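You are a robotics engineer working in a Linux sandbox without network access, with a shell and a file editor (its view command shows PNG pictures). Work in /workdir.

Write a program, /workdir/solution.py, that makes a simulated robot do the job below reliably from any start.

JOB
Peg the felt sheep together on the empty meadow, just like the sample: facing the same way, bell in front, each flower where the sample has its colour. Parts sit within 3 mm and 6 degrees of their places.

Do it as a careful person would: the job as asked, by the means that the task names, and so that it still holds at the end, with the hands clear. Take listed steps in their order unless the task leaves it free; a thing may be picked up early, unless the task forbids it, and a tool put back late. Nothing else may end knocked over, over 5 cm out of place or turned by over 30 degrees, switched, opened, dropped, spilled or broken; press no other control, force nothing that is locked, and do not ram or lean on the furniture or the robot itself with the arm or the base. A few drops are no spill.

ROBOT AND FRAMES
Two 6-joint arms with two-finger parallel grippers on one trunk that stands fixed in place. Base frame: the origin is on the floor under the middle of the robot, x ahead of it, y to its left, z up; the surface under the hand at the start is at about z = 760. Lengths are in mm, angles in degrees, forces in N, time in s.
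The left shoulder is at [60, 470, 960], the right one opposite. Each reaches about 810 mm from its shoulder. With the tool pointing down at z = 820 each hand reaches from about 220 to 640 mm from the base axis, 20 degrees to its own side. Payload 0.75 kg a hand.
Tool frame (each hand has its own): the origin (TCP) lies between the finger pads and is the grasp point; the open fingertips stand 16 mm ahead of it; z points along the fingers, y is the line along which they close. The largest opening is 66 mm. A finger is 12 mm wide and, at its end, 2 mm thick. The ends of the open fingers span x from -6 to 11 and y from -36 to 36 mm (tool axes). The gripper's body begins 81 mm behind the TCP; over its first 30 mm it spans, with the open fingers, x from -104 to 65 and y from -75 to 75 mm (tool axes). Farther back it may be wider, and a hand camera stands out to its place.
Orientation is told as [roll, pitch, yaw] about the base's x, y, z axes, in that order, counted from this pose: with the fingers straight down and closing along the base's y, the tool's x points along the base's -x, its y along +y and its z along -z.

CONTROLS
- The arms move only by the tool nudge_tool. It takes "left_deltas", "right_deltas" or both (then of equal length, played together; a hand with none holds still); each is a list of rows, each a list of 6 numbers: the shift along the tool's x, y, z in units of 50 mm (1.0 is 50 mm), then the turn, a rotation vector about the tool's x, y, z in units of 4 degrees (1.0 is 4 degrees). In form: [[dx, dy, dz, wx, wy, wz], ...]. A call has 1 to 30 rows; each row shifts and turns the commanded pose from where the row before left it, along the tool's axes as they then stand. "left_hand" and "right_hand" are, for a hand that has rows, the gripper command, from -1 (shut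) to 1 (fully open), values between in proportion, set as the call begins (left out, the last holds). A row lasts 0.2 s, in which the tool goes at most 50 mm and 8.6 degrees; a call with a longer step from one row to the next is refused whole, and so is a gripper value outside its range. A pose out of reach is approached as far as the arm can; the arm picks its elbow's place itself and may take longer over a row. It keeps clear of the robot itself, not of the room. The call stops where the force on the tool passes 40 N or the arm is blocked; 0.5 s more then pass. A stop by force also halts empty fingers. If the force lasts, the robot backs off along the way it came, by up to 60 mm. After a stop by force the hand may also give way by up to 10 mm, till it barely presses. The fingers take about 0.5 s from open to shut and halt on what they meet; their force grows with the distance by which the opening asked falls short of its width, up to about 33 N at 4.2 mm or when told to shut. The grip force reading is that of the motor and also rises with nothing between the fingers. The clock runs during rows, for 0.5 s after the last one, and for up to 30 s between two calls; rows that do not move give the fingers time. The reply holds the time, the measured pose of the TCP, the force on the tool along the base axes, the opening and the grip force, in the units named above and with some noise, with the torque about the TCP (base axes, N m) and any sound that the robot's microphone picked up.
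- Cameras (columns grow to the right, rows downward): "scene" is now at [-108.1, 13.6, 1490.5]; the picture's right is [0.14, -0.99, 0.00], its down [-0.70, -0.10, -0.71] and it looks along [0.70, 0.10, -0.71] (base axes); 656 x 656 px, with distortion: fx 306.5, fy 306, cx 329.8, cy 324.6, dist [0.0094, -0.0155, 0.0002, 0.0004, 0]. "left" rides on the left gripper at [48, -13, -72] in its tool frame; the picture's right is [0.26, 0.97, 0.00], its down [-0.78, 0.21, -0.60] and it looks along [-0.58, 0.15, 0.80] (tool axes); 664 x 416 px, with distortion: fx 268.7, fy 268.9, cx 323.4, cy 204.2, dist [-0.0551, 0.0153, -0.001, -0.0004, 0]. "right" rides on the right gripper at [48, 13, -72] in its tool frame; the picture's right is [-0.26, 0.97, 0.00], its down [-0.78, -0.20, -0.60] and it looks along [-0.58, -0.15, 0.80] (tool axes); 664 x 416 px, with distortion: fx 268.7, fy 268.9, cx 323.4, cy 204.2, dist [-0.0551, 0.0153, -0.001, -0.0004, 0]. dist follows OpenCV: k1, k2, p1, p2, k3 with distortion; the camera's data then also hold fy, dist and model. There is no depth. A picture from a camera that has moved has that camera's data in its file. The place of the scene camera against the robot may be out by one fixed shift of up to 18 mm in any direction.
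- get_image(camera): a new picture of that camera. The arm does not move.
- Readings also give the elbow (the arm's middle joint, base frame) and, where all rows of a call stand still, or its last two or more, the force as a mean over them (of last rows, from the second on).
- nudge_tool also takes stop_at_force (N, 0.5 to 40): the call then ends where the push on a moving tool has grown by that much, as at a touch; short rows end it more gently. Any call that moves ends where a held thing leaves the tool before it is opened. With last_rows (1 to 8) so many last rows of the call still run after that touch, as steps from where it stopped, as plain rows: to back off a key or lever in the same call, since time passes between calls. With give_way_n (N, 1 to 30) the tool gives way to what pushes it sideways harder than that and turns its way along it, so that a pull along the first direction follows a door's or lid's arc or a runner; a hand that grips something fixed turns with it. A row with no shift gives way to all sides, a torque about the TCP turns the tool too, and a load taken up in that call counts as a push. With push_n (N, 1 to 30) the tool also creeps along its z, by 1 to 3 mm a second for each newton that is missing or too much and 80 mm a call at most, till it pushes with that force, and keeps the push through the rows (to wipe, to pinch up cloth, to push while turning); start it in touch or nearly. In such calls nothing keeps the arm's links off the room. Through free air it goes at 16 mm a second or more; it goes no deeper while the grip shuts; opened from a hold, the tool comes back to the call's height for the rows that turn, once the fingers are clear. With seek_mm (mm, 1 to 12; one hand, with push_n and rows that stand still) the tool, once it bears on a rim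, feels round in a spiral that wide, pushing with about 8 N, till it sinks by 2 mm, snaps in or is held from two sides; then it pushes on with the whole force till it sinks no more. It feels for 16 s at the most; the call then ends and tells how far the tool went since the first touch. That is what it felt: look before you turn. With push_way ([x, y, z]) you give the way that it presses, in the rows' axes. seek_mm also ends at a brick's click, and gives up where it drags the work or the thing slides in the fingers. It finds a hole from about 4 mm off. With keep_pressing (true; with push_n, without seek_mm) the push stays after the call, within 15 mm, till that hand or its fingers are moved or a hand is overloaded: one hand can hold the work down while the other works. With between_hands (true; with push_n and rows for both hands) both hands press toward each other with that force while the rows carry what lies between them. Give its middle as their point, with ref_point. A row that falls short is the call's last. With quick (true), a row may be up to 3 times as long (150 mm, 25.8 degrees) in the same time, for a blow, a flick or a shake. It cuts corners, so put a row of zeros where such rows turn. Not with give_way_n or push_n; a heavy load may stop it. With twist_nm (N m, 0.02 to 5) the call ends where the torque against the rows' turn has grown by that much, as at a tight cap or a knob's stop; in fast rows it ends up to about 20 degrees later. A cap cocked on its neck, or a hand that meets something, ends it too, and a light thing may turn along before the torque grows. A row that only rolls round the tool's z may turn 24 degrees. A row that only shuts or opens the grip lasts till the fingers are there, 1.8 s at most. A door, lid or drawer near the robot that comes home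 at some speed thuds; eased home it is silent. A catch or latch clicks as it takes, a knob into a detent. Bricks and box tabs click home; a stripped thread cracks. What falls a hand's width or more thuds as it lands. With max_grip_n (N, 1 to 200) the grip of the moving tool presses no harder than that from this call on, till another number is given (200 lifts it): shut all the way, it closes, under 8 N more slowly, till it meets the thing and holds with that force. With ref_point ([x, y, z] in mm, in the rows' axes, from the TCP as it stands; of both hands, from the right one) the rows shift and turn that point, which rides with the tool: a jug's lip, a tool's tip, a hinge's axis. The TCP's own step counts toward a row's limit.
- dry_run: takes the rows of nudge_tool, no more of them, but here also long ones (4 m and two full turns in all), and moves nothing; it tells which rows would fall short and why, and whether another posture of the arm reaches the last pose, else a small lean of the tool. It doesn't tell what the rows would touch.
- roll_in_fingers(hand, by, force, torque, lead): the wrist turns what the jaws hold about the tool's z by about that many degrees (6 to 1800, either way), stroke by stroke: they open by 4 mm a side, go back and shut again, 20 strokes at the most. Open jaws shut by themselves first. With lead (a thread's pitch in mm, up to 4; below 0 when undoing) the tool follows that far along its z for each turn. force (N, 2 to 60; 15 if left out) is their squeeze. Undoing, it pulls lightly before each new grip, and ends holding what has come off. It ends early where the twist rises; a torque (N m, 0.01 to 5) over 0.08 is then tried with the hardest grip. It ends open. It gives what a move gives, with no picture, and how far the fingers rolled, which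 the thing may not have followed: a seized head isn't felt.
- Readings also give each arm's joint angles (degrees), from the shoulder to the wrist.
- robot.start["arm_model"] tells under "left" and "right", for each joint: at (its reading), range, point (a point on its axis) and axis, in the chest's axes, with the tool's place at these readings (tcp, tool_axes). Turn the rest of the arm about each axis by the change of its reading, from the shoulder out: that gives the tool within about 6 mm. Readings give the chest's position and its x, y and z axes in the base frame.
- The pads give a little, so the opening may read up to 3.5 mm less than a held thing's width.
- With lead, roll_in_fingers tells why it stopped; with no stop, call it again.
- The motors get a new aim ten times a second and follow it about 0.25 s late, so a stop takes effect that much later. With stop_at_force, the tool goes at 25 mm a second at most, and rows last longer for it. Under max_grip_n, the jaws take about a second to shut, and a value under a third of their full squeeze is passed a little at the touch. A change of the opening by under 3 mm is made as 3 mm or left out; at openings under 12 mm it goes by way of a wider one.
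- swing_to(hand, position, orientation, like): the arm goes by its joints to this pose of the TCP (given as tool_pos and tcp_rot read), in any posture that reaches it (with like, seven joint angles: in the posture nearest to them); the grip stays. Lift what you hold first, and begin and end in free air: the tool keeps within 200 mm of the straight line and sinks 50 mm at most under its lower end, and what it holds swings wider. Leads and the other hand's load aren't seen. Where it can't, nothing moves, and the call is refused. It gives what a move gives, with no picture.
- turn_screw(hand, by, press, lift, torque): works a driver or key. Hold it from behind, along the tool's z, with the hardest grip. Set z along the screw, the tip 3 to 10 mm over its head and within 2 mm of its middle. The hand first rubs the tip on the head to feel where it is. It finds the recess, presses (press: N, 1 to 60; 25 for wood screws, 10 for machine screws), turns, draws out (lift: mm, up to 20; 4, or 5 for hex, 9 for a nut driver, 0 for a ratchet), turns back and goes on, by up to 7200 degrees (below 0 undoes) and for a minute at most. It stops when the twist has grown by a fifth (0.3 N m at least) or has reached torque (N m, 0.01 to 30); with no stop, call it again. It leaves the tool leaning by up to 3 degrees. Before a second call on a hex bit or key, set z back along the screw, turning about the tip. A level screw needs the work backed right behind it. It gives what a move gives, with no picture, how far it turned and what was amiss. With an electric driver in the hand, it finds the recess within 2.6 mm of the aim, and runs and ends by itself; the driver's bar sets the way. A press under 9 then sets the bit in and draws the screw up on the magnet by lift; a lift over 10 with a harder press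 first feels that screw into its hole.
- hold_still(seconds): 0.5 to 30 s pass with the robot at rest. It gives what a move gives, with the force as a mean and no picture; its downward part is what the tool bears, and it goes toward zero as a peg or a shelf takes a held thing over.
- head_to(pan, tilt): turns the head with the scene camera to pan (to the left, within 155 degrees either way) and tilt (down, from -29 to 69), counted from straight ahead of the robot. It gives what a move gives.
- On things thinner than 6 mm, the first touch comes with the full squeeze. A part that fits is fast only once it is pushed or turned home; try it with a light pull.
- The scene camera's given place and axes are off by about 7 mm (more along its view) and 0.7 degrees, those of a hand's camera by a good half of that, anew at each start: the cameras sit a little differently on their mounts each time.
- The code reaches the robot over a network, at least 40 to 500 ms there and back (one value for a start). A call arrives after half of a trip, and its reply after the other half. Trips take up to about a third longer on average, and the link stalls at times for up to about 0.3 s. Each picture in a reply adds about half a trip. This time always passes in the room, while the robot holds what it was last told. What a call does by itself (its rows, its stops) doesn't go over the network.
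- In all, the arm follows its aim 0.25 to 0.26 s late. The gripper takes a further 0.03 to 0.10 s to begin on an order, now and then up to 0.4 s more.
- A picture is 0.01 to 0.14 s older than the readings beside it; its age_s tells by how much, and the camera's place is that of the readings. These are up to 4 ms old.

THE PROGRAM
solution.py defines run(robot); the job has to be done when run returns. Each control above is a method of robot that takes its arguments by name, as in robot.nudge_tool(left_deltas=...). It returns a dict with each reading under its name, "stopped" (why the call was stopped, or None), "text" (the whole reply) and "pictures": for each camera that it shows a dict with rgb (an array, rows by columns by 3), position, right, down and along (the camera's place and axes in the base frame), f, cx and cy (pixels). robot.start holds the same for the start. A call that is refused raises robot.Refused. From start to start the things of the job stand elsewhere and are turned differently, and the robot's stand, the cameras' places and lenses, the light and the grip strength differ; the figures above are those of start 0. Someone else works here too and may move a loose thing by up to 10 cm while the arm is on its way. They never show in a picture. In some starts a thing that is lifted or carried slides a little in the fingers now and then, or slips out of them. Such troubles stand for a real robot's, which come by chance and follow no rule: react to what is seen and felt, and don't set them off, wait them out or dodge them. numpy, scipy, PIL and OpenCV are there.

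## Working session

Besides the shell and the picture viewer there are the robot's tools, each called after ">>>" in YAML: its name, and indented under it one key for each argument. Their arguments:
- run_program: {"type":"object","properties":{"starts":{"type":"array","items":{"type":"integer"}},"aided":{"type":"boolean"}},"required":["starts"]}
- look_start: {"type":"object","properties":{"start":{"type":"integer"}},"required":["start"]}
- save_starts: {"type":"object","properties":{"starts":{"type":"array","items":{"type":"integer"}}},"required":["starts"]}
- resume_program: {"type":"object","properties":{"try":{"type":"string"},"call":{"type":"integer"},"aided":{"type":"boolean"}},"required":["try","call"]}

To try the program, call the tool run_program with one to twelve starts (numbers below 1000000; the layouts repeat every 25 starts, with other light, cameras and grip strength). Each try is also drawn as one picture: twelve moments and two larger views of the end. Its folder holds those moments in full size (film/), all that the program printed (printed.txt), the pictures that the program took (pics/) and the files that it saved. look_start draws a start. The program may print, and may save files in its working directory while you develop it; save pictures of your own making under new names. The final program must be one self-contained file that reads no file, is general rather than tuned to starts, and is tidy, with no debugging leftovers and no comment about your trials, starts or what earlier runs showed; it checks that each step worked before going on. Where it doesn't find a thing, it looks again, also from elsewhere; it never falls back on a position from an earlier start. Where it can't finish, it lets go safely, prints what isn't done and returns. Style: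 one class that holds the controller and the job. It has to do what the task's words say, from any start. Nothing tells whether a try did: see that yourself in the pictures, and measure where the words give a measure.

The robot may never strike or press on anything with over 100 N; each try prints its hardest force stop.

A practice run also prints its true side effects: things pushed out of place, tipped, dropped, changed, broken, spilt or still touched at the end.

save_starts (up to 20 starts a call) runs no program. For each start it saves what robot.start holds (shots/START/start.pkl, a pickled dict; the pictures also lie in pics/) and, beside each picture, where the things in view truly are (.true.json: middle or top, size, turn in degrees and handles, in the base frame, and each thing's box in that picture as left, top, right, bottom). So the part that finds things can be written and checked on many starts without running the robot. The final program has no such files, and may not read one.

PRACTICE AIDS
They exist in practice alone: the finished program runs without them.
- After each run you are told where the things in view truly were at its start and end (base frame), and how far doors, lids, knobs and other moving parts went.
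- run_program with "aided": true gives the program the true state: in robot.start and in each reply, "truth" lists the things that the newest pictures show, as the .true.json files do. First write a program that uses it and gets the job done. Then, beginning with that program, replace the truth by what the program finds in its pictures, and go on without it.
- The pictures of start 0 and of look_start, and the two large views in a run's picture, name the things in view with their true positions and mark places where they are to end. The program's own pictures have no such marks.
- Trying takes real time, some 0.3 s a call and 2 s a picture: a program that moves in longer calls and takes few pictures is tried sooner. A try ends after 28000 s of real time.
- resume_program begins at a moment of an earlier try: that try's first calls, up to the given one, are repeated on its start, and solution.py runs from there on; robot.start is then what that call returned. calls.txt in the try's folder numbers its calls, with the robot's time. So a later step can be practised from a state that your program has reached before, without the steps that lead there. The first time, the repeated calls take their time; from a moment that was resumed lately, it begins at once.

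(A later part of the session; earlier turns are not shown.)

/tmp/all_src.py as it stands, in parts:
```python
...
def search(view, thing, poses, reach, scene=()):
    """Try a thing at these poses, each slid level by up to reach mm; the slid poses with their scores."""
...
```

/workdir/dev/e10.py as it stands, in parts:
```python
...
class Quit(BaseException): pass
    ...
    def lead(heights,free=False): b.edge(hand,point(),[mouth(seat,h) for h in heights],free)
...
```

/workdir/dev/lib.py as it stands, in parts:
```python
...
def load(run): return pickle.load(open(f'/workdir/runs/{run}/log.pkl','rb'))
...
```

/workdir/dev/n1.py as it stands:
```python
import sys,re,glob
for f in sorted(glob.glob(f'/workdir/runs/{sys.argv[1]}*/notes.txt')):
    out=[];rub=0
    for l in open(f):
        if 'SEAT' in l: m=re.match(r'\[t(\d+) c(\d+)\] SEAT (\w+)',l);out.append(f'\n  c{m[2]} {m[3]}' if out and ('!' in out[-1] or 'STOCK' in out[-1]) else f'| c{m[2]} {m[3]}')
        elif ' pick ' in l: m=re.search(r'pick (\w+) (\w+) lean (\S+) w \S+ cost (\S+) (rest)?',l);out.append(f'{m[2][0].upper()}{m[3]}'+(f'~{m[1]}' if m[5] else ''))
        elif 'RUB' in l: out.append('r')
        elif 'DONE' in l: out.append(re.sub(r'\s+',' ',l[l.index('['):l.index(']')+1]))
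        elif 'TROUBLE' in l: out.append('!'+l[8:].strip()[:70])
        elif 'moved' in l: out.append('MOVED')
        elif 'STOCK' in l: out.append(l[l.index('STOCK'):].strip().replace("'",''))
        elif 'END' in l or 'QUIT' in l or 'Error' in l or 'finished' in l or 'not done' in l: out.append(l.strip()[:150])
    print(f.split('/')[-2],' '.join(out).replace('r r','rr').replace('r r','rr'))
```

View /workdir/start0/pics/000_scene.png

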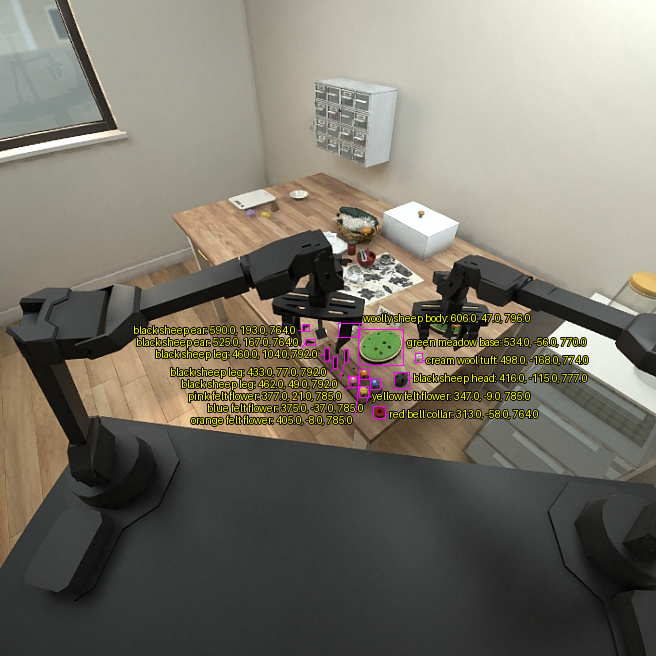

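```bash
cd /workdir; python3 dev/n1.py 023 | cut -c1-900; ls runs/023_start4; cat dev/logger.py; cat dev/tr2.py
```

```text
023_start11 STOCK ............... [(leg, 0.47), (leg, 0.44), (tuft, 0.49)] missing [] 
  c32 leg L50/50 r [0.7 0.7] | c67 leg L45/44 r [0.5 0.6] | c105 orange R45/45 r [0.4 1.1] | c142 blue R45/45 rr [1.2 2.5] | c195 leg L40/40 r [0.5 0.3] | c230 leg L40/40 r [0.3 2.3] | c268 pink L35/35 r [1.2 1.8] | c304 yellow L25/25 r [1.3 0.8] | c339 body R0/2~body | c360 body L45/47 r [1.6 1.8] | c396 tuft R50/48 r [0.9 0.3] | c432 collar R10/10~collar | c455 collar L35/36 !the collar part is not where it should be STOCK ##########..... [(tuft, 0.47)] missing [] 
  c482 collar R0/0~collar | c502 collar L35/36 r [1.4 2.6] | c538 head R0/0~head | c557 head L40/41 r [2.4 3.4] | c591 ear L60/40 !the ear part has nowhere to go !the ear part has nowhere to go !the left arm cannot reach STOCK ###########.... [(tuft, 0.49)] missing [] QUIT END 1500.8 1709.6473908424377
023_start12 STOCK ............... [(leg, 0.44), (leg, 0.47), (ear, 0.44)] missing [] 
  c34 yellow R30/30 rr [0.8 1.3] | c75 pink R25/25 r [0.9 1.4] | c106 blue R15/15 r [0.8 2.9] | c140 leg R25/24 r [0.8 0.7] | c175 leg R25/25 r [0.8 2.5] | c210 orange R5/5 r [0.6 1. ] | c242 leg R20/20 r [0.5 0.8] | c278 leg R25/24 r [0.5 0.4] | c312 body R20/18 r [0.7 1.9] | c345 tuft R15/15 r [1.5 0.6] !the tuft part does not sit well STOCK ##########..... [(ear, 0.47)] missing [] 
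  c404 collar L45/46~collar | c424 collar R30/30 r [1.3 3. ] | c462 head R25/24 r [1.8 2.6] | c498 ear R20/20 !the ear part slipped out of the fingers STOCK ############... [(ear, 0.47)] missing [] 
  c541 ear L36/48~ear !the ear part is not where it should be STOCK ############... [(ear, 0.46)] missing [] 
  c566 ear L40/49~ear !the fingers missed the ear part STOCK ############... [(ear, 0.49), (ear, 0.49)] missing [] 
  c604 ear L70/42~ear !the ear part is not where it should be STOCK ############... [(ear, 0.48)] missing [] 
  c629 ear L70/43~ear !the ear part has nowhere to go !the ear part has nowhere to go !the left arm cannot reach !the left arm cannot reach !the ear part slipped out of the fingers STOCK ############... [] missing [] 
  c672 ear !no ear part is in reach STOCK ############... [(ear, 0.48)] missing [] QUIT END 1723.1 1918.303435087204
023_start14 STOCK ............... [(leg, 0.47), (leg, 0.47), (tuft, 0.45), (body, 0.4)] missing [tuft] 
  c102 orange R15/13 r [0.4 0.5] | c134 blue R20/20 rr [0.7 1.7] | c182 pink L20/21 r [0.2 1.8] | c218 yellow L30/30 r [0.2 1.3] | c251 leg L5/4 r [1.8 2.6] | c289 leg L0/0 r [0.5 1.6] | c323 leg L0/1 r [0.4 2.2] | c358 leg L5/5 r [0.8 2.1] | c396 body !no body part is in reach STOCK ########....... [(head, 0.46), (ear, 0.46), (body, 0.39), (tuft, 0.37), (tuft, 0.48)] missing [] 
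  c486 body L130/33~body !the body part is not where it should be STOCK ########....... [(tuft, 0.43), (tuft, 0.45)] missing [] 
  c577 body R35/34 r [1. 2.2] | c609 tuft R25/21 r [2.5 0.4] | c642 collar R35/34 r [1. 2.3] | c679 head R0/1~head | c698 head L0/0 rrrrrrrr !the head part does not go in STOCK ###########.... [(tuft, 0.44)] missing [] 
  c865 head L0/0 rrr [3.1 3.1] | c922 ear L30/12 r [2.4 7.6] | c954 ear R45/17~ear | c975 ear L0/32 r [2. 6.3] | c1009 tuft R45/45 r [0.5 0.7] STOCK ############### [] missing [] the sheep is finished END 2842.3 2679.1326982975006
023_start18 STOCK ............... [(leg, 0.43), (leg, 0.48), (leg, 0.34), (ear, 0.46), (leg, 0.34)] missing [] 
  c50 orange L20/21 r [0.4 1.7] | c84 blue R25/25 r [1. 0.6] | c121 yellow L20/21 rr [1.2 3.2] | c173 pink L15/16 r [1.3 1.6] | c209 leg L25/24 r [0.7 0.6] | c246 leg L20/19 rrr [0.5 0.1] | c299 leg L20/19 r [0.4 0.4] | c335 leg L15/14 r [0.4 0.9] | c369 body R35/34 r [0.5 0.9] | c404 tuft R25/24 r [1.2 0.8] | c437 collar R10/10~collar | c458 collar L30/31 r [1.4 1.2] | c496 head L25/25 r [0.7 1.3] | c529 ear L40/14 r [3.9 5.3] !the ear part does not sit well STOCK #############.. [(ear, 0.43)] missing [] 
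  c588 ear L110/15~ear !the fingers missed the ear part STOCK #############.. [] missing [] 
  c628 ear !no ear part is in reach STOCK #############.. [] missing [] 
  c650 ear !no ear part is in reach STOCK #############.. [] missing [] 
  c672 ear !no ear part is in reach STOCK #############.. [] missing [] 
  c694 ear !no ear part is in reach STOCK #############.. [] missing [] 
  c716 ear !no ear part is in reach STOCK #############.. [] missing [] QUIT END 1834.3 2130.8685598373413
023_start2 STOCK ............... [(ear, 0.47)] missing [] 
  c33 yellow R45/45 rr !the yellow part is not seen where it should be STOCK ............... [] missing [] 
  c99 yellow !no yellow part is in reach STOCK ............... [(leg, 0.49)] missing [] 
  c121 yellow !no yellow part is in reach STOCK ............... [(leg, 0.48)] missing [] 
  c143 yellow !no yellow part is in reach STOCK ............... [] missing [] 
  c165 yellow !no yellow part is in reach STOCK ............... [(leg, 0.49)] missing [] 
  c187 yellow !no yellow part is in reach STOCK ............... [] missing [] 
  c209 yellow !no yellow part is in reach STOCK ............... [(leg, 0.44), (leg, 0.46)] missing [] QUIT END 715.0 613.6469902992249
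023_start20 STOCK ............... [(leg, 0.47), (tuft, 0.46)] missing [] 
  c33 orange R35/34 r [0.8 0.8] | c65 blue R25/25 r [0.3 0.3] | c99 leg R30/29 r [0.8 1.1] | c133 leg R25/25 rr [1.2 1.7] | c180 pink R15/15 r [0.2 1.4] | c215 yellow R10/9 r [0.2 1.4] | c252 leg R30/31 r [0.7 1.7] | c286 leg R35/34 r [1.8 2.7] | c320 body R25/26 r [0.5 1.8] | c351 tuft R30/30 r [1.3 0.3] | c385 collar R10/9 r [0.7 1.5] | c418 head R20/21 !the head part is not where it should be STOCK ###########.... [] missing [] 
  c443 head R15/16 rr [2.7 1.6] | c488 ear R19/50 r !the ear part is not seen where it should be STOCK ############... [] missing [] 
  c544 ear L65/36~ear | c566 ear R40/17 !the fingers missed the ear part STOCK ############... [(ear, 0.37)] missing [] 
  c639 ear !no ear part is in reach STOCK ############... [(ear, 0.39)] missing [] 
  c696 ear !no ear part is in reach STOCK ############... [(ear, 0.38)] missing [] 
  c753 ear !no ear part is in reach STOCK ############... [(ear, 0.4)] missing [] QUIT END 2062.9 2082.753803253174
023_start21 STOCK ............... [(leg, 0.47), (leg, 0.42)] missing []
023_start22 STOCK ............... [(leg, 0.46), (leg, 0.49), (leg, 0.5), (ear, 0.45), (tuft, 0.46)] missing [] 
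  c33 leg R45/45 r [0.9 1. ] | c66 orange R30/31 r [0.5 2.9] | c100 blue R30/30 r [0.5 2.6] | c133 pink R30/31 rrrr !the right arm cannot reach !the right arm cannot reach STOCK ###............ [(body, 0.48), (leg, 0.46), (tuft, 0.48), (tuft, 0.45)] missing [] 
  c233 pink R50/29 r [0.7 0.2] | c267 leg R40/39 r [1.2 0.6] | c304 yellow L25/25 r [0.6 2.8] | c339 leg L35/34 r [2.6 5.2] | c373 leg L40/39 r [0.5 0.3] | c406 body R5/6~body | c427 body L45/44 r [1.5 1.8] | c462 tuft R40/38 r [1.8 0.3] | c498 collar R45/45 rr [1.1 1.8] | c546 head R10/9~head | c568 head L35/35 r [1.8 2. ] | c603 ear R50/21 rr [2.2 5.2] | c649 ear L39/50 rrrr !the ear part is not seen where it should be STOCK #############.. [(tuft, 0.45)] missing [] 
  c745 ear R50/25~earr [1.3 3.4] | c779 ear L20/17~earr [1.4 3.3] | c813 ear R40/41 r [1.6 8.8] | c847 tuft R45/43 r [0.5 0.5] STOCK ############### [] missing [] the sheep is finished END 2217.6 2302.9420187473297
023_start4 STOCK ............... [(leg, 0.47), (leg, 0.5), (leg, 0.49)] missing [] 
  c32 yellow L40/40 r [0.1 1.6] | c66 pink L30/30 rr !the pink part sits badly in the fingers rrr [2.1 3.1] STOCK #.............. [] missing [] 
  c188 pink L30/27 r [1.2 2.7] | c220 leg R35/35 r [1.3 0.6] | c256 leg R35/35 r [0.8 2.4] | c290 blue R25/25 r [1.2 2.4] | c323 leg R40/40 r [1. 0.2] | c357 leg L40/40 r [0.6 0.4] | c395 orange R20/21 r [0.9 2.6] | c431 body R25/25 r [0.1 0.9] | c462 tuft L45/44 r [1.3 1.8] | c499 collar R35/35 r [1. 0.7] | c537 head R40/39 r [1.6 2.1] | c572 ear L45/23 rr [2.7 9.4] | c616 ear L0/30~earr [0.9 2.2] | c649 ear L50/52 r [3.5 2.4] !the ear part does not sit well STOCK ##############. [] missing [] 
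  c708 tuft L35/35 r [0.6 0.4] STOCK ############### [] missing [] the sheep is finished END 1628.2 1779.1998744010925
023_start5 STOCK ............... [(leg, 0.49), (leg, 0.44), (leg, 0.45), (ear, 0.49)] missing [] 
  c33 yellow R10/9 rrrr !the right arm cannot reach !the right arm cannot reach !the right arm cannot reach !the right arm cannot reach !the arms cannot go on !the right arm cannot reach not done: yellow, pink, orange, blue, leg, leg, leg, leg, body, tuft, collar, head, ear, ear, tuft END 261.9 334.82702898979187
023_start6 STOCK ............... [(leg, 0.47), (leg, 0.43), (leg, 0.38), (ear, 0.45)] missing [] 
  c32 yellow L50/50 r [0.8 1.4] | c64 leg R40/40 r [0.3 0.6] | c98 leg R40/40 rrrr [2.5 1.6] | c176 pink L35/35 r [1.1 2.6] | c212 blue L35/35 rr [1.1 1.9] | c259 leg R40/42 rr [0.6 2.4] | c305 leg R40/40 rrrrr [0.7 1.2] | c398 orange R30/30 rr [0.9 1.7] | c442 body R30/30 r [3. 3.2] | c476 tuft L50/50 r [1.8 1.4] | c510 collar R10/9~collar | c531 collar R45/44 r [1.1 1.5] | c567 head R45/44 rrr [1.5 4.3] | c629 ear L55/30 r !the ear part is not seen where it should be !the ear part is not where it was put STOCK ############... [(tuft, 0.48)] missing [] 
  c689 ear L60/33 r [2.7 8.3] | c723 ear L50/22~ear | c744 ear L40/33~earr [1.2 3.2] | c777 ear L0/3~earr [1.5 2.2] | c811 ear L0/1~earr [1.2 3.2] | c847 ear L0/3~earr [1.5 0.7] QUIT END 1977.8 2211.0446298122406
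023_start9 STOCK ............... [(leg, 0.5), (tuft, 0.47)] missing [] 
  c31 yellow L50/50 r [0.6 1.4] | c66 leg R45/46 r [0.9 1.4] | c109 leg L45/44 r [0.8 0.8] | c144 pink L40/40 rrr !the pink part sits badly in the fingers rrr !the pink part is not seen where it should be STOCK ###............ [(tuft, 0.48)] missing [pink] 
  c343 pink !no pink part is in reach STOCK ###............ [(tuft, 0.48)] missing [pink] 
  c434 pink !no pink part is in reach STOCK ###............ [(tuft, 0.49)] missing [pink] 
  c527 pink !no pink part is in reach STOCK ###............ [(ear, 0.49), (tuft, 0.49)] missing [pink] 
  c618 pink !no pink part is in reach STOCK ###............ [(tuft, 0.48)] missing [pink] 
  c709 pink !no pink part is in reach STOCK ###............ [(tuft, 0.49)] missing [pink] 
  c800 pink !no pink part is in reach STOCK ###............ [(tuft, 0.48)] missing [pink] QUIT END 2616.0 2120.5367982387543
calls.txt
extra.pkl
film
film.png
log.pkl
notes.txt
pics
printed.txt
solution.py
states.pkl


import pickle
np.set_printoptions(precision=2,suppress=True,linewidth=180)
def plain(t): return dict(pose=t.pose.copy(),floor=t.floor,shape=t.shape,kind=getattr(t,'kind',''))
def snap(R,tag,views,things,others,point): R.extra.append((tag,[dict(pose=v.pose.copy(),fingers=[plain(f) for f in v.fingers],index=v.index) for v in views],[plain(t) for t in things],[plain(t) for t in others],np.array(point)))
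class Logged:
    def __init__(s,robot): s.r=robot; s.start=robot.start; s.Refused=robot.Refused; s.log=[]; s.tag=''; s.last=robot.start; s.extra=[]; s.states=[]; s.truth=robot.start.get('truth')
    def __getattr__(s,name):
        def call(**kw):
            r=getattr(s.r,name)(**kw)
            if r.get('truth'): s.truth=r['truth']
            if name=='get_image': s.log.append(('pic '+s.tag,dict(r,pictures={h:{k:v for k,v in p.items() if k!='rgb'} for h,p in r['pictures'].items()})))
            else:
                s.last=r; s.log.append((name,dict(r,args=kw)))
                if r.get('stopped'): print('   STOPPED',len(s.log),r['stopped'])
            return r
        return call
    def save(s): pickle.dump(s.log,open('log.pkl','wb')); pickle.dump(s.extra,open('extra.pkl','wb')); pickle.dump(s.states,open('states.pkl','wb'))
CAL5={'left':([-0.52,0,0.31,2.16,0.58,0.39],[-10.99,0.04,4.29,0.34,0.32,-0.08],[48.5,-13,-72.2,-31.2,-24,72.4]),
      'right':([-1.81,-0.08,0.4,3.2,2.85,0.94],[-3.38,5.59,-8.75,-0.09,-0.24,0.1],[48.5,12.8,-72.8,-25.7,-33.4,100.8])}
def cal5(b):
    for h,(q,m,n) in CAL5.items(): b.arms[h].offsets=np.array(q); b.arms[h].mount=shift(*m[:3])@twist(n)@twist([0,0,0]+m[3:])
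import io
class Pick(pickle.Pickler):
    def persistent_id(s,o): return o.__name__ if o is Thing or o is SheepBuilder else None
class Unpick(pickle.Unpickler):
    def persistent_load(s,name): return globals()[name]
def dumps(o): f=io.BytesIO();Pick(f).dump(o);return f.getvalue()
def loads(s): return Unpick(io.BytesIO(s)).load()
exec(open('dev/lib.py').read())
L=load(sys.argv[1]);last={};a=int(sys.argv[3]) if len(sys.argv)>3 else 0;b=int(sys.argv[4]) if len(sys.argv)>4 else 9999;seen=set()
for k,(t,r) in enumerate(L):
    for x in r.get('truth') or []:
        if any(w in x['name'] for w in sys.argv[2].split(',')):
            key=(x['name'],tuple(x['centre']),x['yaw'],x['tilt'])
            if key not in seen and a<=k+1<=b: print(k+1,x['name'].split()[-1],x['centre'],'yaw',x['yaw'],'tilt',x['tilt'],x.get('foot_top_z'))
            seen.add(key)
```

```bash
cd /workdir; cat dev/fr.py dev/fr2.py; ls -la /tmp/fr.*; cat > dev/st1.py <<'EOF'
import re,glob,sys,numpy as np,collections
np.set_printoptions(precision=1,suppress=True,linewidth=160)
R=collections.defaultdict(list);C=collections.defaultdict(collections.Counter)
for f in sorted(glob.glob(f'/workdir/runs/{sys.argv[1]}*/notes.txt')):
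    L=open(f).read().split('\n')
    for i,l in enumerate(L):
        m=re.match(r'\s+RUB (\w+) .* calls (\d+)',l)
        if m:
            k=m[1] if m[1] not in('yellow','pink','blue','orange') else 'flower'
            ok=any('lower' in x and 'True' in x for x in L[i+1:i+5])
            C[k][(int(m[2]),ok)]+=1
            if ok and 'rel' in L[i+1]: R[k].append(np.array(L[i+1].split('rel [')[1].strip(' ]').split(),float))
for k in C:
    print(k,sorted(C[k].items()));a=np.array(R[k]);print('   med',np.median(a,0),'mad',1.48*np.median(np.abs(a-np.median(a,0)),0))
print(np.array(R['head']))
EOF
python3 dev/st1.py 023; grep -h detours runs/023*/notes.txt | sort | uniq -c | sort -k3 -n | tail -8
```

```text
exec(open('dev/lib.py').read())
import glob
# one record per call: commanded joints per row, joints before, joints after
D={}
for run in sorted(glob.glob('runs/023*')):
    run=run.split('/')[-1]
    try: L=load(run)
    except Exception: continue
    n=int(run.split('start')[1]);st=start_of(n);b=SheepBuilder(Record(start=st))
    for k,(t,r) in enumerate(L):
        if t!='nudge_tool': continue
        for h in HANDS:
            if h+'_deltas' not in r['args']: continue
            arm=b.arms[h];q0=arm.joints.copy();P=[arm.aim]
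            for row in r['args'][h+'_deltas']: P.append(P[-1]@twist(np.array(row)*[50,50,50,4,4,4]))
            arm.aim=P[-1];q1=read_joints(arm,r,h);arm.joints=q1
            stop=bool(r['stopped']) or 'out of reach' in r['text']
            if stop: arm.aim=forward(arm,q1+JOINT_SAG)[2]
            D.setdefault((n,h),[]).append(dict(k=k+1,c=inverse(arm,np.array(P)),q0=q0,q1=q1,stop=stop,w=r[h+'_gripper_width'],z=r[h+'_tool_pos'][2],F=r[h+'_force'],grip=h+'_hand' in r['args']))
pickle.dump(D,open('/tmp/fr.pkl','wb'));print({k:len(v) for k,v in D.items()})
exec(open('dev/lib.py').read())
D=pickle.load(open('/tmp/fr.pkl','rb'))
# leads seen in calls that end with hold + recentre
rows=[]
for (n,h),C in D.items():
    for d in C:
        c=d['c']
        if d['stop'] or d['grip'] or len(c)<6: continue
        hold=None
        for i in (-2,-3,-4):
            if np.abs(c[i]-c[i-1]).max()<1e-3 and np.abs(c[i]-c[i-2]).max()<1e-3: hold=c[i];break
        if hold is None: continue
        s=np.sign(np.round(hold-c[-1],2))
        rows.append((n,h=='left',d['k'],d['w'],d['z'],*d['q0'],*d['q1'],*(hold-d['q1']),*s))
R=np.array(rows);np.save('/tmp/fr.npy',R);print(R.shape)
q0,q,lead,s=R[:,5:11],R[:,11:17],R[:,17:23],R[:,23:29]
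for j in range(6):
    print('joint',j)
    out=[]
    for n in sorted(set(R[:,0])):
        for h in (1,0):
            m=(R[:,0]==n)&(R[:,1]==h)&(s[:,j]!=0)&(np.abs(q-q0)[:,j]>0.15)&(R[:,3]>60)
            if m.sum()<25: continue
            r=np.radians(q[m]);X=np.c_[np.ones(m.sum()),s[m,j],np.sin(r[:,1]),np.sin(r[:,1]+r[:,2]),np.sin(r[:,1]+r[:,2]+r[:,4]*np.cos(r[:,3])),s[m,j]*(np.sin(r[:,1])-.6)]
            y=lead[m,j];w=np.ones(len(y))
            for _ in range(6):
                a=np.linalg.lstsq(X*w[:,None],y*w,rcond=None)[0];e=y-X@a;w=1/np.sqrt(1+(e/.1)**2)
            if j in (1,2) or len(out)<5: out.append(f"{int(n)}{'RL'[h]} {a.round(2)} e{np.median(np.abs(e)):.2f}/{np.percentile(np.abs(e),90):.2f}")
    print('\n'.join(out[:12]))
-rw-r--r-- 1 agent agent  778256 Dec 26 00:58 /tmp/fr.npy
-rw-r--r-- 1 agent agent 4707332 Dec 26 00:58 /tmp/fr.pkl
leg [((1, False), 4), ((1, True), 33), ((2, False), 1), ((2, True), 1), ((4, False), 6)]
   med [-0.1 -0.1 -5.  -0.4  0.3 83. ] mad [ 0.7  0.6  1.6  0.7  0.6 66.5]
flower [((1, False), 5), ((1, True), 32), ((2, False), 3), ((2, True), 2), ((3, False), 6), ((3, True), 2), ((4, False), 9), ((4, True), 1)]
   med [ 0.1 -0.3 -4.7 -0.2  0.  59.8] mad [ 1.   0.7  1.6  1.2  1.2 90. ]
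body [((1, True), 8)]
   med [ 0.2 -0.4 -5.9 -0.7 -0.6  0.1] mad [0.4 0.5 1.2 0.7 0.1 0.8]
tuft [((1, True), 10), ((3, True), 1)]
   med [-0.3  0.4 -6.4  0.6  0.1 74.5] mad [ 0.4  0.9  1.5  3.1  2.1 67.3]
collar [((1, True), 8), ((4, False), 1)]
   med [-0.1 -0.3 -5.2 -1.2 -0.7 -0. ] mad [0.5 0.4 0.8 1.  1.  1.4]
head [((1, False), 3), ((1, True), 7), ((2, True), 1), ((4, False), 10)]
   med [ 0.2  0.2 -5.4 -0.2 -0.5  0.2] mad [0.4 1.6 2.3 1.6 0.5 1.3]
ear [((1, False), 5), ((1, True), 17), ((2, False), 1)]
   med [ 0.1  0.1 -5.7 -0.5  0.1  0.5] mad [0.4 0.6 0.7 2.2 1.  0.9]
[[ 0.1  1.6 -3.1 -3.1 -0.5 -0.9]
 [ 0.3  0.4 -5.1 -0.1 -0.5  2.3]
 [-0.2  1.4 -8.3 -0.2  1.  -1.8]
 [ 0.3 -0.8 -2.6  0.2 -0.6  0.2]
 [-0.8 -2.4 -5.8  0.7 -1.1  0.8]
 [-0.9  1.4 -6.2 -1.5  1.   0.2]
 [ 1.2  0.1 -9.8  1.2 -0.6  0.3]
 [ 0.3 -0.2 -4.7 -2.   0.5  1.4]]
      1   detours 912 best 4.1 in 83s
      1   detours 912 best 5.1 in 43s
      1   detours 912 best 6.1 in 50s
      1   detours 912 best 7.1 in 37s
      1   detours 912 best 7.3 in 33s
      1   detours 912 best 7.3 in 35s
      1   detours 912 best 8.1 in 37s
      1   detours 1205 best 2.5 in 5s
```

```bash
cd /workdir; cat > dev/fr3.py <<'EOF'
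import numpy as np,itertools
np.set_printoptions(precision=2,suppress=True,linewidth=160)
R=np.load('/tmp/fr.npy');q0,q,lead,s=R[:,5:11],R[:,11:17],R[:,17:23],R[:,23:29]
SAG=np.array([0.0, -0.8, -0.45, 0.0, 0.0, 0.0]);FR=np.array([0.37, 0.8, 0.4, 0.12, 0.12, 0.15])
keys=sorted(set(map(tuple,R[:,:2])))
far=np.abs(q-q0).max(1)
def run(j,upd):
    E=np.full(len(R),np.nan)
    for key in keys:
        st=dict(x=np.array([SAG[j],FR[j]]),P=np.diag([.4,.25])**2)
        for i in np.flatnonzero((R[:,0]==key[0])&(R[:,1]==key[1])):
            if s[i,j]==0: continue
            e=lead[i,j]-st['x']@[1,s[i,j]];E[i]=e if abs(q-q0)[i,j]>.03 else np.nan
            upd(st,e,s[i,j],far[i],j)
    return E
def old(st,e,sg,far,j): st['x'][0]+=(0.6 if far>3 else [0.8, 0.5, 0.8, 0.3, 0.3, 0.3][j])*np.clip(e,-.8,.8)
def kal(a,b,c,r):
    def u(st,e,sg,far,j):
        st['P']=st['P']+np.diag([a*a+(b*min(far,30)/30)**2,c*c]);H=np.array([1,sg]);K=st['P']@H/(H@st['P']@H+r*r)
        st['x']+=K*np.clip(e,-.6,.6);st['P']-=np.outer(K,H@st['P'])
    return u
def two(g,f):
    def u(st,e,sg,far,j):
        e=np.clip(e,-.8,.8);st['x']+=[(0.6 if far>3 else g)*e,f*sg*e]
    return u
def show(name,E):
    m=np.isfinite(E)&(far<4);a=np.abs(E[m]);print(f'  {name:28s} small: med {np.median(a):.3f} p75 {np.percentile(a,75):.3f} p90 {np.percentile(a,90):.3f} p97 {np.percentile(a,97):.2f} n {m.sum()}   large p50 {np.nanmedian(np.abs(E[far>=4])):.2f}')
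for j in (0,1,2,4):
    print('joint',j);show('old',run(j,old))
    for p in ((.03,.3,.02,.1),(.05,.2,.03,.1),(.05,.3,.05,.1),(.02,.15,.01,.15),(.08,.3,.03,.1)): show(f'kal{p}',run(j,kal(*p)))
    for p in ((.5,.1),(.4,.15),(.35,.25),(.5,.3)): show(f'two{p}',run(j,two(*p)))
EOF
python3 dev/fr3.py
```

```text
joint 0
  old                          small: med 0.121 p75 0.219 p90 0.305 p97 0.41 n 669   large p50 0.19
  kal(0.03, 0.3, 0.02, 0.1)    small: med 0.066 p75 0.123 p90 0.203 p97 0.29 n 669   large p50 0.11
  kal(0.05, 0.2, 0.03, 0.1)    small: med 0.063 p75 0.121 p90 0.195 p97 0.28 n 669   large p50 0.11
  kal(0.05, 0.3, 0.05, 0.1)    small: med 0.070 p75 0.129 p90 0.216 p97 0.29 n 669   large p50 0.12
  kal(0.02, 0.15, 0.01, 0.15)  small: med 0.062 p75 0.113 p90 0.184 p97 0.25 n 669   large p50 0.10
  kal(0.08, 0.3, 0.03, 0.1)    small: med 0.067 p75 0.125 p90 0.211 p97 0.29 n 669   large p50 0.12
  two(0.5, 0.1)                small: med 0.064 p75 0.113 p90 0.184 p97 0.27 n 669   large p50 0.11
  two(0.4, 0.15)               small: med 0.065 p75 0.116 p90 0.195 p97 0.29 n 669   large p50 0.11
  two(0.35, 0.25)              small: med 0.068 p75 0.121 p90 0.197 p97 0.30 n 669   large p50 0.11
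  two(0.5, 0.3)                small: med 0.071 p75 0.123 p90 0.205 p97 0.30 n 669   large p50 0.12
joint 1
  old                          small: med 0.126 p75 0.234 p90 0.378 p97 0.55 n 1562   large p50 0.34
  kal(0.03, 0.3, 0.02, 0.1)    small: med 0.138 p75 0.252 p90 0.399 p97 0.64 n 1562   large p50 0.28
  kal(0.05, 0.2, 0.03, 0.1)    small: med 0.141 p75 0.256 p90 0.419 p97 0.65 n 1562   large p50 0.28
  kal(0.05, 0.3, 0.05, 0.1)    small: med 0.139 p75 0.261 p90 0.424 p97 0.67 n 1562   large p50 0.28
  kal(0.02, 0.15, 0.01, 0.15)  small: med 0.143 p75 0.271 p90 0.448 p97 0.67 n 1562   large p50 0.28
  kal(0.08, 0.3, 0.03, 0.1)    small: med 0.139 p75 0.251 p90 0.415 p97 0.64 n 1562   large p50 0.29
  two(0.5, 0.1)                small: med 0.140 p75 0.267 p90 0.424 p97 0.67 n 1562   large p50 0.28
  two(0.4, 0.15)               small: med 0.146 p75 0.266 p90 0.435 p97 0.65 n 1562   large p50 0.28
  two(0.35, 0.25)              small: med 0.147 p75 0.265 p90 0.456 p97 0.75 n 1562   large p50 0.28
  two(0.5, 0.3)                small: med 0.145 p75 0.268 p90 0.463 p97 0.81 n 1562   large p50 0.28
joint 2
  old                          small: med 0.210 p75 0.393 p90 0.568 p97 0.84 n 1099   large p50 0.30
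  kal(0.03, 0.3, 0.02, 0.1)    small: med 0.220 p75 0.390 p90 0.578 p97 0.81 n 1099   large p50 0.31
  kal(0.05, 0.2, 0.03, 0.1)    small: med 0.229 p75 0.400 p90 0.593 p97 0.81 n 1099   large p50 0.31
  kal(0.05, 0.3, 0.05, 0.1)    small: med 0.231 p75 0.401 p90 0.609 p97 0.82 n 1099   large p50 0.32
  kal(0.02, 0.15, 0.01, 0.15)  small: med 0.222 p75 0.394 p90 0.605 p97 0.88 n 1099   large p50 0.29
  kal(0.08, 0.3, 0.03, 0.1)    small: med 0.230 p75 0.394 p90 0.585 p97 0.78 n 1099   large p50 0.31
  two(0.5, 0.1)                small: med 0.227 p75 0.394 p90 0.592 p97 0.82 n 1099   large p50 0.29
  two(0.4, 0.15)               small: med 0.228 p75 0.409 p90 0.594 p97 0.84 n 1099   large p50 0.30
  two(0.35, 0.25)              small: med 0.230 p75 0.418 p90 0.629 p97 0.91 n 1099   large p50 0.30
  two(0.5, 0.3)                small: med 0.236 p75 0.429 p90 0.638 p97 0.95 n 1099   large p50 0.31
joint 4
  old                          small: med 0.175 p75 0.304 p90 0.458 p97 0.67 n 1616   large p50 0.24
  kal(0.03, 0.3, 0.02, 0.1)    small: med 0.186 p75 0.319 p90 0.471 p97 0.67 n 1616   large p50 0.24
  kal(0.05, 0.2, 0.03, 0.1)    small: med 0.188 p75 0.322 p90 0.479 p97 0.68 n 1616   large p50 0.24
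  kal(0.05, 0.3, 0.05, 0.1)    small: med 0.192 p75 0.334 p90 0.492 p97 0.68 n 1616   large p50 0.25
  kal(0.02, 0.15, 0.01, 0.15)  small: med 0.182 p75 0.319 p90 0.485 p97 0.67 n 1616   large p50 0.23
  kal(0.08, 0.3, 0.03, 0.1)    small: med 0.189 p75 0.314 p90 0.480 p97 0.69 n 1616   large p50 0.24
  two(0.5, 0.1)                small: med 0.183 p75 0.308 p90 0.477 p97 0.68 n 1616   large p50 0.23
  two(0.4, 0.15)               small: med 0.184 p75 0.318 p90 0.480 p97 0.68 n 1616   large p50 0.23
  two(0.35, 0.25)              small: med 0.190 p75 0.335 p90 0.499 p97 0.68 n 1616   large p50 0.24
  two(0.5, 0.3)                small: med 0.197 p75 0.340 p90 0.522 p97 0.72 n 1616   large p50 0.25
```

```bash
cd /workdir; sed -n 1,60p runs/023_start4/notes.txt | cut -c1-190; cat > dev/st2.py <<'EOF'
import re,glob,sys,numpy as np,collections
np.set_printoptions(precision=1,suppress=True,linewidth=160)
A=[];B=[]
v=lambda s:np.array(re.search(r'\[([^\]]*)\]',s)[1].split(),float)
for f in sorted(glob.glob(f'/workdir/runs/{sys.argv[1]}*/notes.txt')):
    L=open(f).read().split('\n')
    for i,l in enumerate(L):
        if 'RUB' in l and 'edge' in L[i-1]:
            A.append(v(L[i-1]))
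            if 'calls 1 ' in l: B.append(v(l.split('calls')[1]))
for X in (A,B):
    X=np.array(X);print(len(X),'lat',np.percentile(np.hypot(X[:,0],X[:,1]),[50,75,90,97]),'z',np.percentile(X[:,2],[3,10,25,50,75,90,97]))
EOF
python3 dev/st2.py 023
```

```text
[t94 c32] STOCK ............... [('leg', 0.47), ('leg', 0.5), ('leg', 0.49)] missing []
[t94 c32] SEAT yellow 0 try 1
[t94 c32]  pick yellow left lean 40/40 w 22.0 cost 1.8  [343.  -6. 760.]
  spot r 0.62 m 0.94 n 86 [ 5.1 -1.9  3.9 -0.9 -3.5  0.5]
  spot r 0.68 m 0.86 n 118 [-1.8  0.2  2.   0.1 -0.5 -0.1]
   edge [ 0.1 -0.  -1.1] dz -2.0 F [-0.1, -0.1, 0.0]
[t129 c41]   grip 18.2 4.1 F [-0.8, 0.1, 0.4] q [ 71.  40.  91. -63.  40. 106.]
  hold [ 0.2 -0.4  1.1 -1.7 -0.5  0. ] 16.2
  onward 1.3 False
[t147 c49]   meas w 1.00 m 0.76 n 165 seat [ 0.8 -0.3  1.3  0.3  0.   0.2] hand [-1.3  0.6  1.4  0.6  4.3 -0.8] rel [  3.1  -0.6   8.2  -4.8   1.  119.5]
[t152 c53]   meas w 1.00 m 0.67 n 160 seat [-0.1  0.9  0.3  0.1 -0.   0. ] hand [ 0.2  0.4  0.3  1.4  0.6 -2.4] rel [  0.9   0.3   2.6  -2.6  -2.4 121.2]
   edge [-1.   1.6 -1. ] dz 0.0 F [-1.2, 2.6, -0.2]
   RUB yellow (2.5, 4.0) calls 2 [-1.9 -0.2 -2.8] F [-1.9, 0.3, 0.0] sag [-0.  -1.9  0.  -0.5 -0.3  0.4]
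[t159 c59]   meas w 0.99 m 0.73 n 141 seat [-1.2  0.2  0.2 -0.1  0.1  0.8] hand [ 0.1  0.1  0.2  0.1  0.1 -0.9] rel [  1.1  -0.   -3.2  -2.8  -1.9 120.6]
   edge [ 0.7 -1.2  3.7] dz -9.5 F [-0.6, 0.8, -0.1]
   lower -15 [  0.6  -1.2 -11.3] True
[t169 c66]   meas w 0.99 m 0.95 n 139 seat [ 1.  -0.4 -0.1 -0.1 -0.1 -0.8] rel [ -0.4   0.2  -0.1   1.9   0.2 119.1]
  DONE yellow [0.1 1.6] m 0.95
[t169 c66] SEAT pink 1 try 1
[t169 c66]  pick pink left lean 30/30 w 22.0 cost 1.1  [373.  24. 760.]
  spot r 0.52 m 0.90 n 59 [ 1.2 -0.8  2.1 -0.3 -0.1 -1.4]
  spot r 0.77 m 1.00 n 80 [-0.5  0.2  4.6 -0.3  0.1  0.3]
   edge [ 1.1 -0.6  0.9] dz -2.0 F [0.8, -1.9, 0.2]
[t197 c75]   grip 18.4 4.0 F [-0.5, -0.2, 0.1] q [  63.   37.   91.  -37.   36. -105.]
  hold [-0.1 -0.2  0.5 -0.3  1.8  0.8] 15.4
  onward 0.8 False
[t229 c85]   meas w 0.99 m 0.92 n 91 seat [-0.3 -0.8  1.9  0.   0.2 -0.4] hand [-1.5 -0.1  2.7  0.5 -2.1  0.5] rel [ -1.    0.3   5.2   1.4   2.3 120.2]
[t234 c89]   meas w 0.99 m 0.93 n 95 seat [ 0.1 -0.1 -0.  -0.  -0.   0. ] hand [-0.3 -0.   0.7  1.9 -1.8  0.9] rel [ -1.2  -0.7   3.5   2.5   1.9 119.9]
   edge [-1.   0.3  0.9] dz 0.0 F [-2.2, 2.6, -0.6]
   RUB pink (2.5, 4.0) calls 4 [ 0.6  0.5 -1.3] F [0.4, -0.1, 2.3] sag [-0.2 -1.8  0.2  0.3 -0.3 -0.2]
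[t245 c97]   meas w 1.00 m 0.92 n 88 seat [-0.1  0.1 -0.4 -0.   0.1 -0. ] hand [ 0.2  0.  -0.5  1.8  3.2 -0.4] rel [ -0.4   2.4  -0.3   4.2  -2.  120.9]
[t251 c102]   meas w 0.99 m 0.90 n 95 seat [-0.4  0.1  0.4  0.1  0.   0. ] hand [-0.1  0.   0.3 -1.1  1.6 -0.8] rel [  2.9   1.    1.4  -1.8  -2.2 120.2]
   edge [-0.   0.4 -0.5] dz 0.0 F [0.1, 1.3, -0.9]
   RUB pink (2.5, 4.0) calls 3 [ 0.   3.4 -3.4] F [3.9, -2.1, 1.3] sag [-0.2 -1.9  0.5  0.4 -0.6 -0.3]
[t260 c109]   meas w 0.99 m 0.94 n 91 seat [ 0.6 -0.9 -0.1  0.1  0.1 -0.1] hand [ 0.7 -0.4 -0.9  2.3  6.1  0.4] rel [ -2.3   1.1  -1.9   1.1  -8.1 120.4]
[t270 c114]   meas w 1.00 m 0.95 n 82 seat [ 0.1 -0.1  0.1 -0.1  0.1 -0.2] hand [ 0.   0.2 -0.2 -0.3  4.3 -1.1] rel [ -1.3   3.6   4.3   0.5 -13.2 120.8]
TROUBLE the pink part sits badly in the fingers
the pink part sits badly in the fingers; looking again
[t270 c114] LETGO {'left': (15.3, True), 'right': (66.0, False)}
  hold [-0.1  0.2 -0.2  0.8  0.1 -0.7] 15.3
  detours 96 best 4.7 in 6s
[t318 c126]   meas w 0.66 m 0.95 n 105 seat [ 0.5 -0.4  3.9 -0.9 -0.2 -0.5] hand [ 0.7  0.3 -0.8 -0.3 -2.7 -0.5] rel [   2.3   -0.2    8.6    2.5   -3.8 -179.1]
[t320 c129]   meas w 0.72 m 0.94 n 108 seat [ 0.   0.4  0.2 -0.6  0.4 -0.1] hand [ 0.4 -0.  -0.2 -0.  -0.1  0.4] rel [ -0.1   2.6   5.3   1.4  -0.2 179.6]
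   edge [-0.4  0.1 -0.7] dz 0.0 F [1.6, -1.5, 0.3]
   RUB pink (2.5, 4.0) calls 4 [-0.2  0.4 -2.3] F [0.1, 0.3, 1.2] sag [-0.2 -1.5 -0.   0.3 -0.  -0.1]
[t332 c137]   meas w 0.72 m 0.89 n 103 seat [ 0.7 -1.   0.1 -0.1  0.2  0.2] hand [ 0.6 -0.2 -1.2  1.7  5.9  0.6] rel [ -3.3   1.   -0.8   9.   -5.8 179.5]
[t337 c141]   meas w 0.72 m 0.93 n 113 seat [-0.3 -0.3 -0.5  0.6 -0.6  0.2] hand [-0.6  0.2  0.4 -0.6  1.6 -2.2] rel [   0.7    1.1    3.8    2.6    3.5 -178.6]
   edge [-0.9  0.9 -0.1] dz 0.0 F [0.1, 0.3, -0.1]
   RUB pink (2.5, 4.0) calls 3 [-1.2 -0.2 -2.3] F [-0.2, 0.2, 0.9] sag [-0.2 -1.5 -0.1  0.2 -0.1 -0. ]
[t346 c148]   meas w 0.71 m 0.91 n 113 seat [ 0.2 -0.9  0.3 -0.1  0.3  0.2] hand [ 0.7  0.2 -1.1 -3.4  7.3 -4. ] rel [   1.     4.3   -0.8    3.4   16.2 -176.1]
[t353 c152]   meas w 0.75 m 0.85 n 107 seat [ 0.   0.1  0.1  0.5 -0.3 -0.1] hand [-0.2 -0.1  0.2  0.8  0.5 -0.2] rel [   0.9    5.9    5.3    3.5   16.9 -175.2]
[t357 c155]   meas w 0.77 m 0.84 n 102 seat [ 0.   0.2  1.1 -0.3  0.   0.1] hand [ 0.2  0.  -0.3 -0.8 -0.  -1. ] rel [   1.2    1.     4.1    1.2    0.5 -179.6]
   edge [ 0.9 -1.7  0.2] dz 0.0 F [1.9, -2.2, 0.4]
   RUB pink (2.0, 6.0) calls 1 [-0.8  0.1 -7.4] F [0.0, 0.4, -1.1] sag [-0.2 -1.5  0.   0.2 -0.1 -0.1]
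[t362 c160]   meas w 0.78 m 0.89 n 80 seat [-0.4  0.7  0.1  0.4  0.4  0. ] hand [ 0.3 -0.2 -0.   1.1  0.1  1. ] rel [  -0.5   -0.2   -7.4   -1.3   -0.7 -179.9]
   edge [-0.7  0.  -0.4] dz -1.8 F [1.0, 0.0, -0.4]
   lower -10 [ -0.8  -0.  -10.4] True
[t372 c167]   meas w 0.81 m 0.94 n 111 seat [ 0.  -0.4 -1.2 -1.1 -1.1 -0.3] rel [  -0.3   -0.8   -2.    -3.7   -3.1 -176.5]
  DONE pink [2.1 3.1] m 0.94
[t434 c188] STOCK #.............. [] missing []
177 lat [0.8 1.2 1.6 2.2] z [-2.5 -1.9 -0.9  0.   0.9  1.7  2.7]
132 lat [0.9 1.3 1.8 2.6] z [-8.3 -7.4 -6.  -5.1 -4.  -2.8 -1.6]
```

```bash
cd /workdir; cat > dev/fr4.py <<'EOF'
import numpy as np,pickle,sys
np.set_printoptions(precision=2,suppress=True,linewidth=200)
D=pickle.load(open('/tmp/fr.pkl','rb'))
for d in D[(4,'left')]:
    if not 44<d['k']<104 or d['grip']: continue
    c=d['c']
    print(d['k'],len(c)-1,'|',' | '.join(f"{d['q0'][j]:7.2f} mv {d['q1'][j]-d['q0'][j]:6.2f} c0 {c[0,j]-d['q0'][j]:5.2f} hold {c[max(-len(c),-2),j]-d['q1'][j]:5.2f} end {c[-1,j]-d['q1'][j]:5.2f}" for j in (1,3,4)),d['F'])
EOF
python3 dev/fr4.py
```

```text
45 25 |   36.67 mv  20.24 c0 -1.18 hold -1.48 end -2.28 |  -58.89 mv  31.40 c0 -0.04 hold -0.37 end -0.49 |   42.10 mv   2.49 c0 -0.03 hold -0.41 end -0.53 [2.0, -2.6, -0.4]
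46 6 |   56.91 mv   0.18 c0 -2.28 hold -0.84 end -1.64 |  -27.49 mv  -1.72 c0 -0.49 hold -0.14 end -0.02 |   44.58 mv  -2.72 c0 -0.53 hold  0.04 end  0.16 [2.0, -2.3, -0.6]
50 9 |   57.10 mv  -0.30 c0 -1.64 hold -2.94 end -2.14 |  -29.21 mv  -8.39 c0 -0.02 hold -0.60 end -0.48 |   41.86 mv  -3.41 c0  0.16 hold -0.25 end -0.13 [0.7, -0.4, -0.6]
51 6 |   56.80 mv  -0.43 c0 -2.14 hold -2.80 end -2.00 |  -37.60 mv  -0.10 c0 -0.48 hold -0.67 end -0.55 |   38.46 mv   0.19 c0 -0.13 hold -0.32 end -0.32 [-0.3, 0.2, -0.8]
54 5 |   56.36 mv   0.01 c0 -2.00 hold -1.11 end -1.91 |  -37.70 mv  -0.20 c0 -0.55 hold -0.64 end -0.52 |   38.64 mv   0.39 c0 -0.32 hold -0.37 end -0.49 [-1.2, 2.6, -0.2]
55 9 |   56.37 mv   0.59 c0 -1.91 hold -1.12 end -1.12 |  -37.89 mv  -1.01 c0 -0.52 hold -0.24 end -0.24 |   39.04 mv  -0.94 c0 -0.49 hold -0.21 end -0.21 [0.0, -1.0, 0.9]
56 7 |   56.95 mv  -0.02 c0 -1.12 hold -1.20 end -1.20 |  -38.91 mv   0.92 c0 -0.24 hold -0.40 end -0.40 |   38.09 mv   0.26 c0 -0.21 hold -0.05 end -0.05 [-0.5, -0.3, 0.3]
57 1 |   56.94 mv  -0.02 c0 -1.20 hold -1.19 end -1.99 |  -37.99 mv   0.30 c0 -0.40 hold -0.70 end -0.82 |   38.36 mv   0.54 c0 -0.05 hold -0.59 end -0.71 [-1.9, 0.3, 0.0]
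60 9 |   56.92 mv   1.03 c0 -1.99 hold -0.94 end -1.74 |  -37.69 mv  -0.88 c0 -0.82 hold -0.90 end -0.78 |   38.90 mv  -0.77 c0 -0.71 hold -0.57 end -0.45 [-0.6, 0.8, -0.1]
62 8 |   57.92 mv  -1.24 c0 -1.71 hold -2.80 end -2.00 |  -38.49 mv   0.89 c0 -0.87 hold -0.08 end -0.20 |   38.12 mv   1.29 c0 -0.44 hold -0.25 end -0.37 [0.8, 0.5, -0.3]
63 8 |   56.68 mv  -4.48 c0 -2.00 hold -2.68 end -1.88 |  -37.60 mv   0.58 c0 -0.20 hold -0.61 end -0.73 |   39.41 mv   1.00 c0 -0.37 hold -0.09 end -0.21 [2.4, -2.8, -0.4]
67 30 |   52.19 mv -12.66 c0 -1.88 hold -2.09 end -2.52 |  -37.09 mv   2.00 c0 -0.65 hold -0.12 end -0.04 |   40.81 mv   0.78 c0 -0.61 hold -0.28 end -0.28 [2.9, -4.1, -1.4]
68 24 |   39.53 mv  -7.70 c0 -2.52 hold -0.50 end -1.30 |  -35.09 mv   1.60 c0 -0.04 hold -0.03 end -0.15 |   41.59 mv  -0.07 c0 -0.28 hold  0.22 end  0.10 [-0.7, 1.3, -1.4]
71 9 |   31.82 mv   4.58 c0 -1.29 hold -0.76 end -1.56 |  -33.50 mv  -2.17 c0 -0.14 hold -0.16 end -0.04 |   41.67 mv  -4.34 c0 -0.05 hold -0.25 end -0.13 [0.2, -2.3, -0.5]
73 6 |   36.40 mv  -0.33 c0 -1.56 hold -2.14 end -1.34 |  -35.67 mv  -0.11 c0 -0.04 hold  0.20 end  0.08 |   37.33 mv  -0.91 c0 -0.13 hold  0.02 end  0.14 [0.4, -0.1, -0.5]
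74 6 |   36.07 mv   0.71 c0 -1.34 hold -0.61 end -1.41 |  -35.78 mv  -1.50 c0  0.08 hold  0.28 end  0.40 |   36.42 mv  -0.68 c0  0.14 hold  0.05 end  0.17 [0.8, -1.9, 0.2]
76 8 |   36.78 mv  -1.69 c0 -1.41 hold -2.14 end -1.34 |  -37.09 mv   0.99 c0  0.21 hold  0.51 end  0.39 |   35.99 mv   1.32 c0 -0.09 hold  0.23 end  0.11 [0.7, -1.8, -0.1]
77 7 |   35.09 mv  -1.95 c0 -1.34 hold -2.01 end -1.21 |  -36.10 mv   1.30 c0  0.39 hold  0.33 end  0.21 |   37.32 mv   1.92 c0  0.11 hold -0.08 end -0.20 [-0.3, 1.4, -0.2]
79 30 |   33.13 mv   1.94 c0 -1.21 hold -1.07 end -0.78 |  -34.80 mv  20.59 c0  0.21 hold -0.76 end  0.01 |   39.24 mv   5.28 c0 -0.20 hold -0.24 end -0.04 [-1.5, 2.8, -0.8]
80 30 |   35.07 mv   9.92 c0 -0.78 hold -1.21 end -0.84 |  -14.21 mv  22.42 c0  0.01 hold -0.43 end  0.33 |   44.53 mv   6.07 c0 -0.04 hold -0.54 end -0.33 [-2.3, 2.5, 0.1]
81 22 |   45.00 mv  10.29 c0 -0.84 hold -1.14 end -1.94 |    8.20 mv  11.50 c0  0.33 hold  0.19 end  0.07 |   50.59 mv   2.89 c0 -0.33 hold -0.35 end -0.47 [3.4, -1.0, -0.5]
82 7 |   55.29 mv   0.72 c0 -1.94 hold -1.10 end -1.90 |   19.70 mv   0.19 c0  0.07 hold  0.52 end  0.40 |   53.48 mv  -2.06 c0 -0.47 hold -0.72 end -0.60 [-2.7, 1.8, -0.1]
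86 7 |   56.01 mv  -0.62 c0 -1.90 hold -2.83 end -2.03 |   19.89 mv   3.11 c0  0.40 hold  0.69 end  0.57 |   51.42 mv  -2.38 c0 -0.60 hold -0.28 end -0.16 [3.1, -2.2, -0.7]
87 6 |   55.40 mv  -0.34 c0 -2.03 hold -2.62 end -1.82 |   23.00 mv   0.79 c0  0.57 hold  0.15 end  0.03 |   49.04 mv   0.18 c0 -0.16 hold -0.08 end -0.20 [3.9, -2.6, -0.9]
90 5 |   55.05 mv   0.06 c0 -1.82 hold -0.93 end -1.73 |   23.79 mv   0.49 c0  0.03 hold  0.38 end  0.26 |   49.22 mv   0.03 c0 -0.20 hold -0.68 end -0.56 [-2.2, 2.6, -0.6]
91 9 |   55.11 mv   0.41 c0 -1.73 hold -0.70 end -0.70 |   24.28 mv   0.40 c0  0.26 hold -0.10 end -0.10 |   49.25 mv  -1.01 c0 -0.56 hold -0.02 end -0.02 [-2.0, 0.8, 3.9]
92 7 |   55.52 mv   0.09 c0 -0.70 hold -0.84 end -0.84 |   24.68 mv  -0.19 c0 -0.10 hold -0.15 end -0.15 |   48.23 mv   0.19 c0 -0.02 hold  0.09 end  0.09 [-2.7, 0.5, 2.9]
93 7 |   55.60 mv   0.12 c0 -0.84 hold -1.01 end -1.01 |   24.49 mv   0.03 c0 -0.15 hold -0.31 end -0.31 |   48.43 mv   0.60 c0  0.09 hold -0.19 end -0.19 [1.3, -1.5, 3.6]
94 7 |   55.72 mv  -0.00 c0 -1.01 hold -1.02 end -1.02 |   24.52 mv  -0.62 c0 -0.31 hold  0.16 end  0.16 |   49.03 mv  -0.31 c0 -0.19 hold  0.18 end  0.18 [-0.7, -0.4, 4.9]
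95 1 |   55.72 mv  -0.03 c0 -1.02 hold -1.00 end -1.80 |   23.90 mv  -0.01 c0  0.16 hold  0.17 end  0.29 |   48.71 mv   0.19 c0  0.18 hold -0.01 end -0.13 [0.4, -0.1, 2.3]
98 6 |   55.69 mv  -0.21 c0 -1.80 hold -2.82 end -2.02 |   23.89 mv  -0.19 c0  0.29 hold  0.15 end  0.27 |   48.90 mv   0.73 c0 -0.13 hold -0.35 end -0.47 [1.5, -1.2, -0.8]
99 9 |   55.48 mv   3.24 c0 -2.02 hold -1.04 end -1.84 |   23.70 mv   0.88 c0  0.27 hold  0.57 end  0.45 |   49.63 mv   7.65 c0 -0.47 hold -0.73 end -0.85 [-4.1, 3.1, 0.2]
100 6 |   58.72 mv   0.02 c0 -1.84 hold -2.68 end -1.88 |   24.58 mv   0.32 c0  0.45 hold  0.36 end  0.24 |   57.29 mv  -1.03 c0 -0.85 hold -0.25 end -0.13 [0.4, -0.2, -0.5]
103 5 |   58.74 mv  -0.04 c0 -1.88 hold -2.80 end -2.00 |   24.89 mv  -1.00 c0  0.24 hold  0.30 end  0.42 |   56.26 mv   0.53 c0 -0.13 hold -0.61 end -0.73 [0.1, 1.3, -0.9]
```

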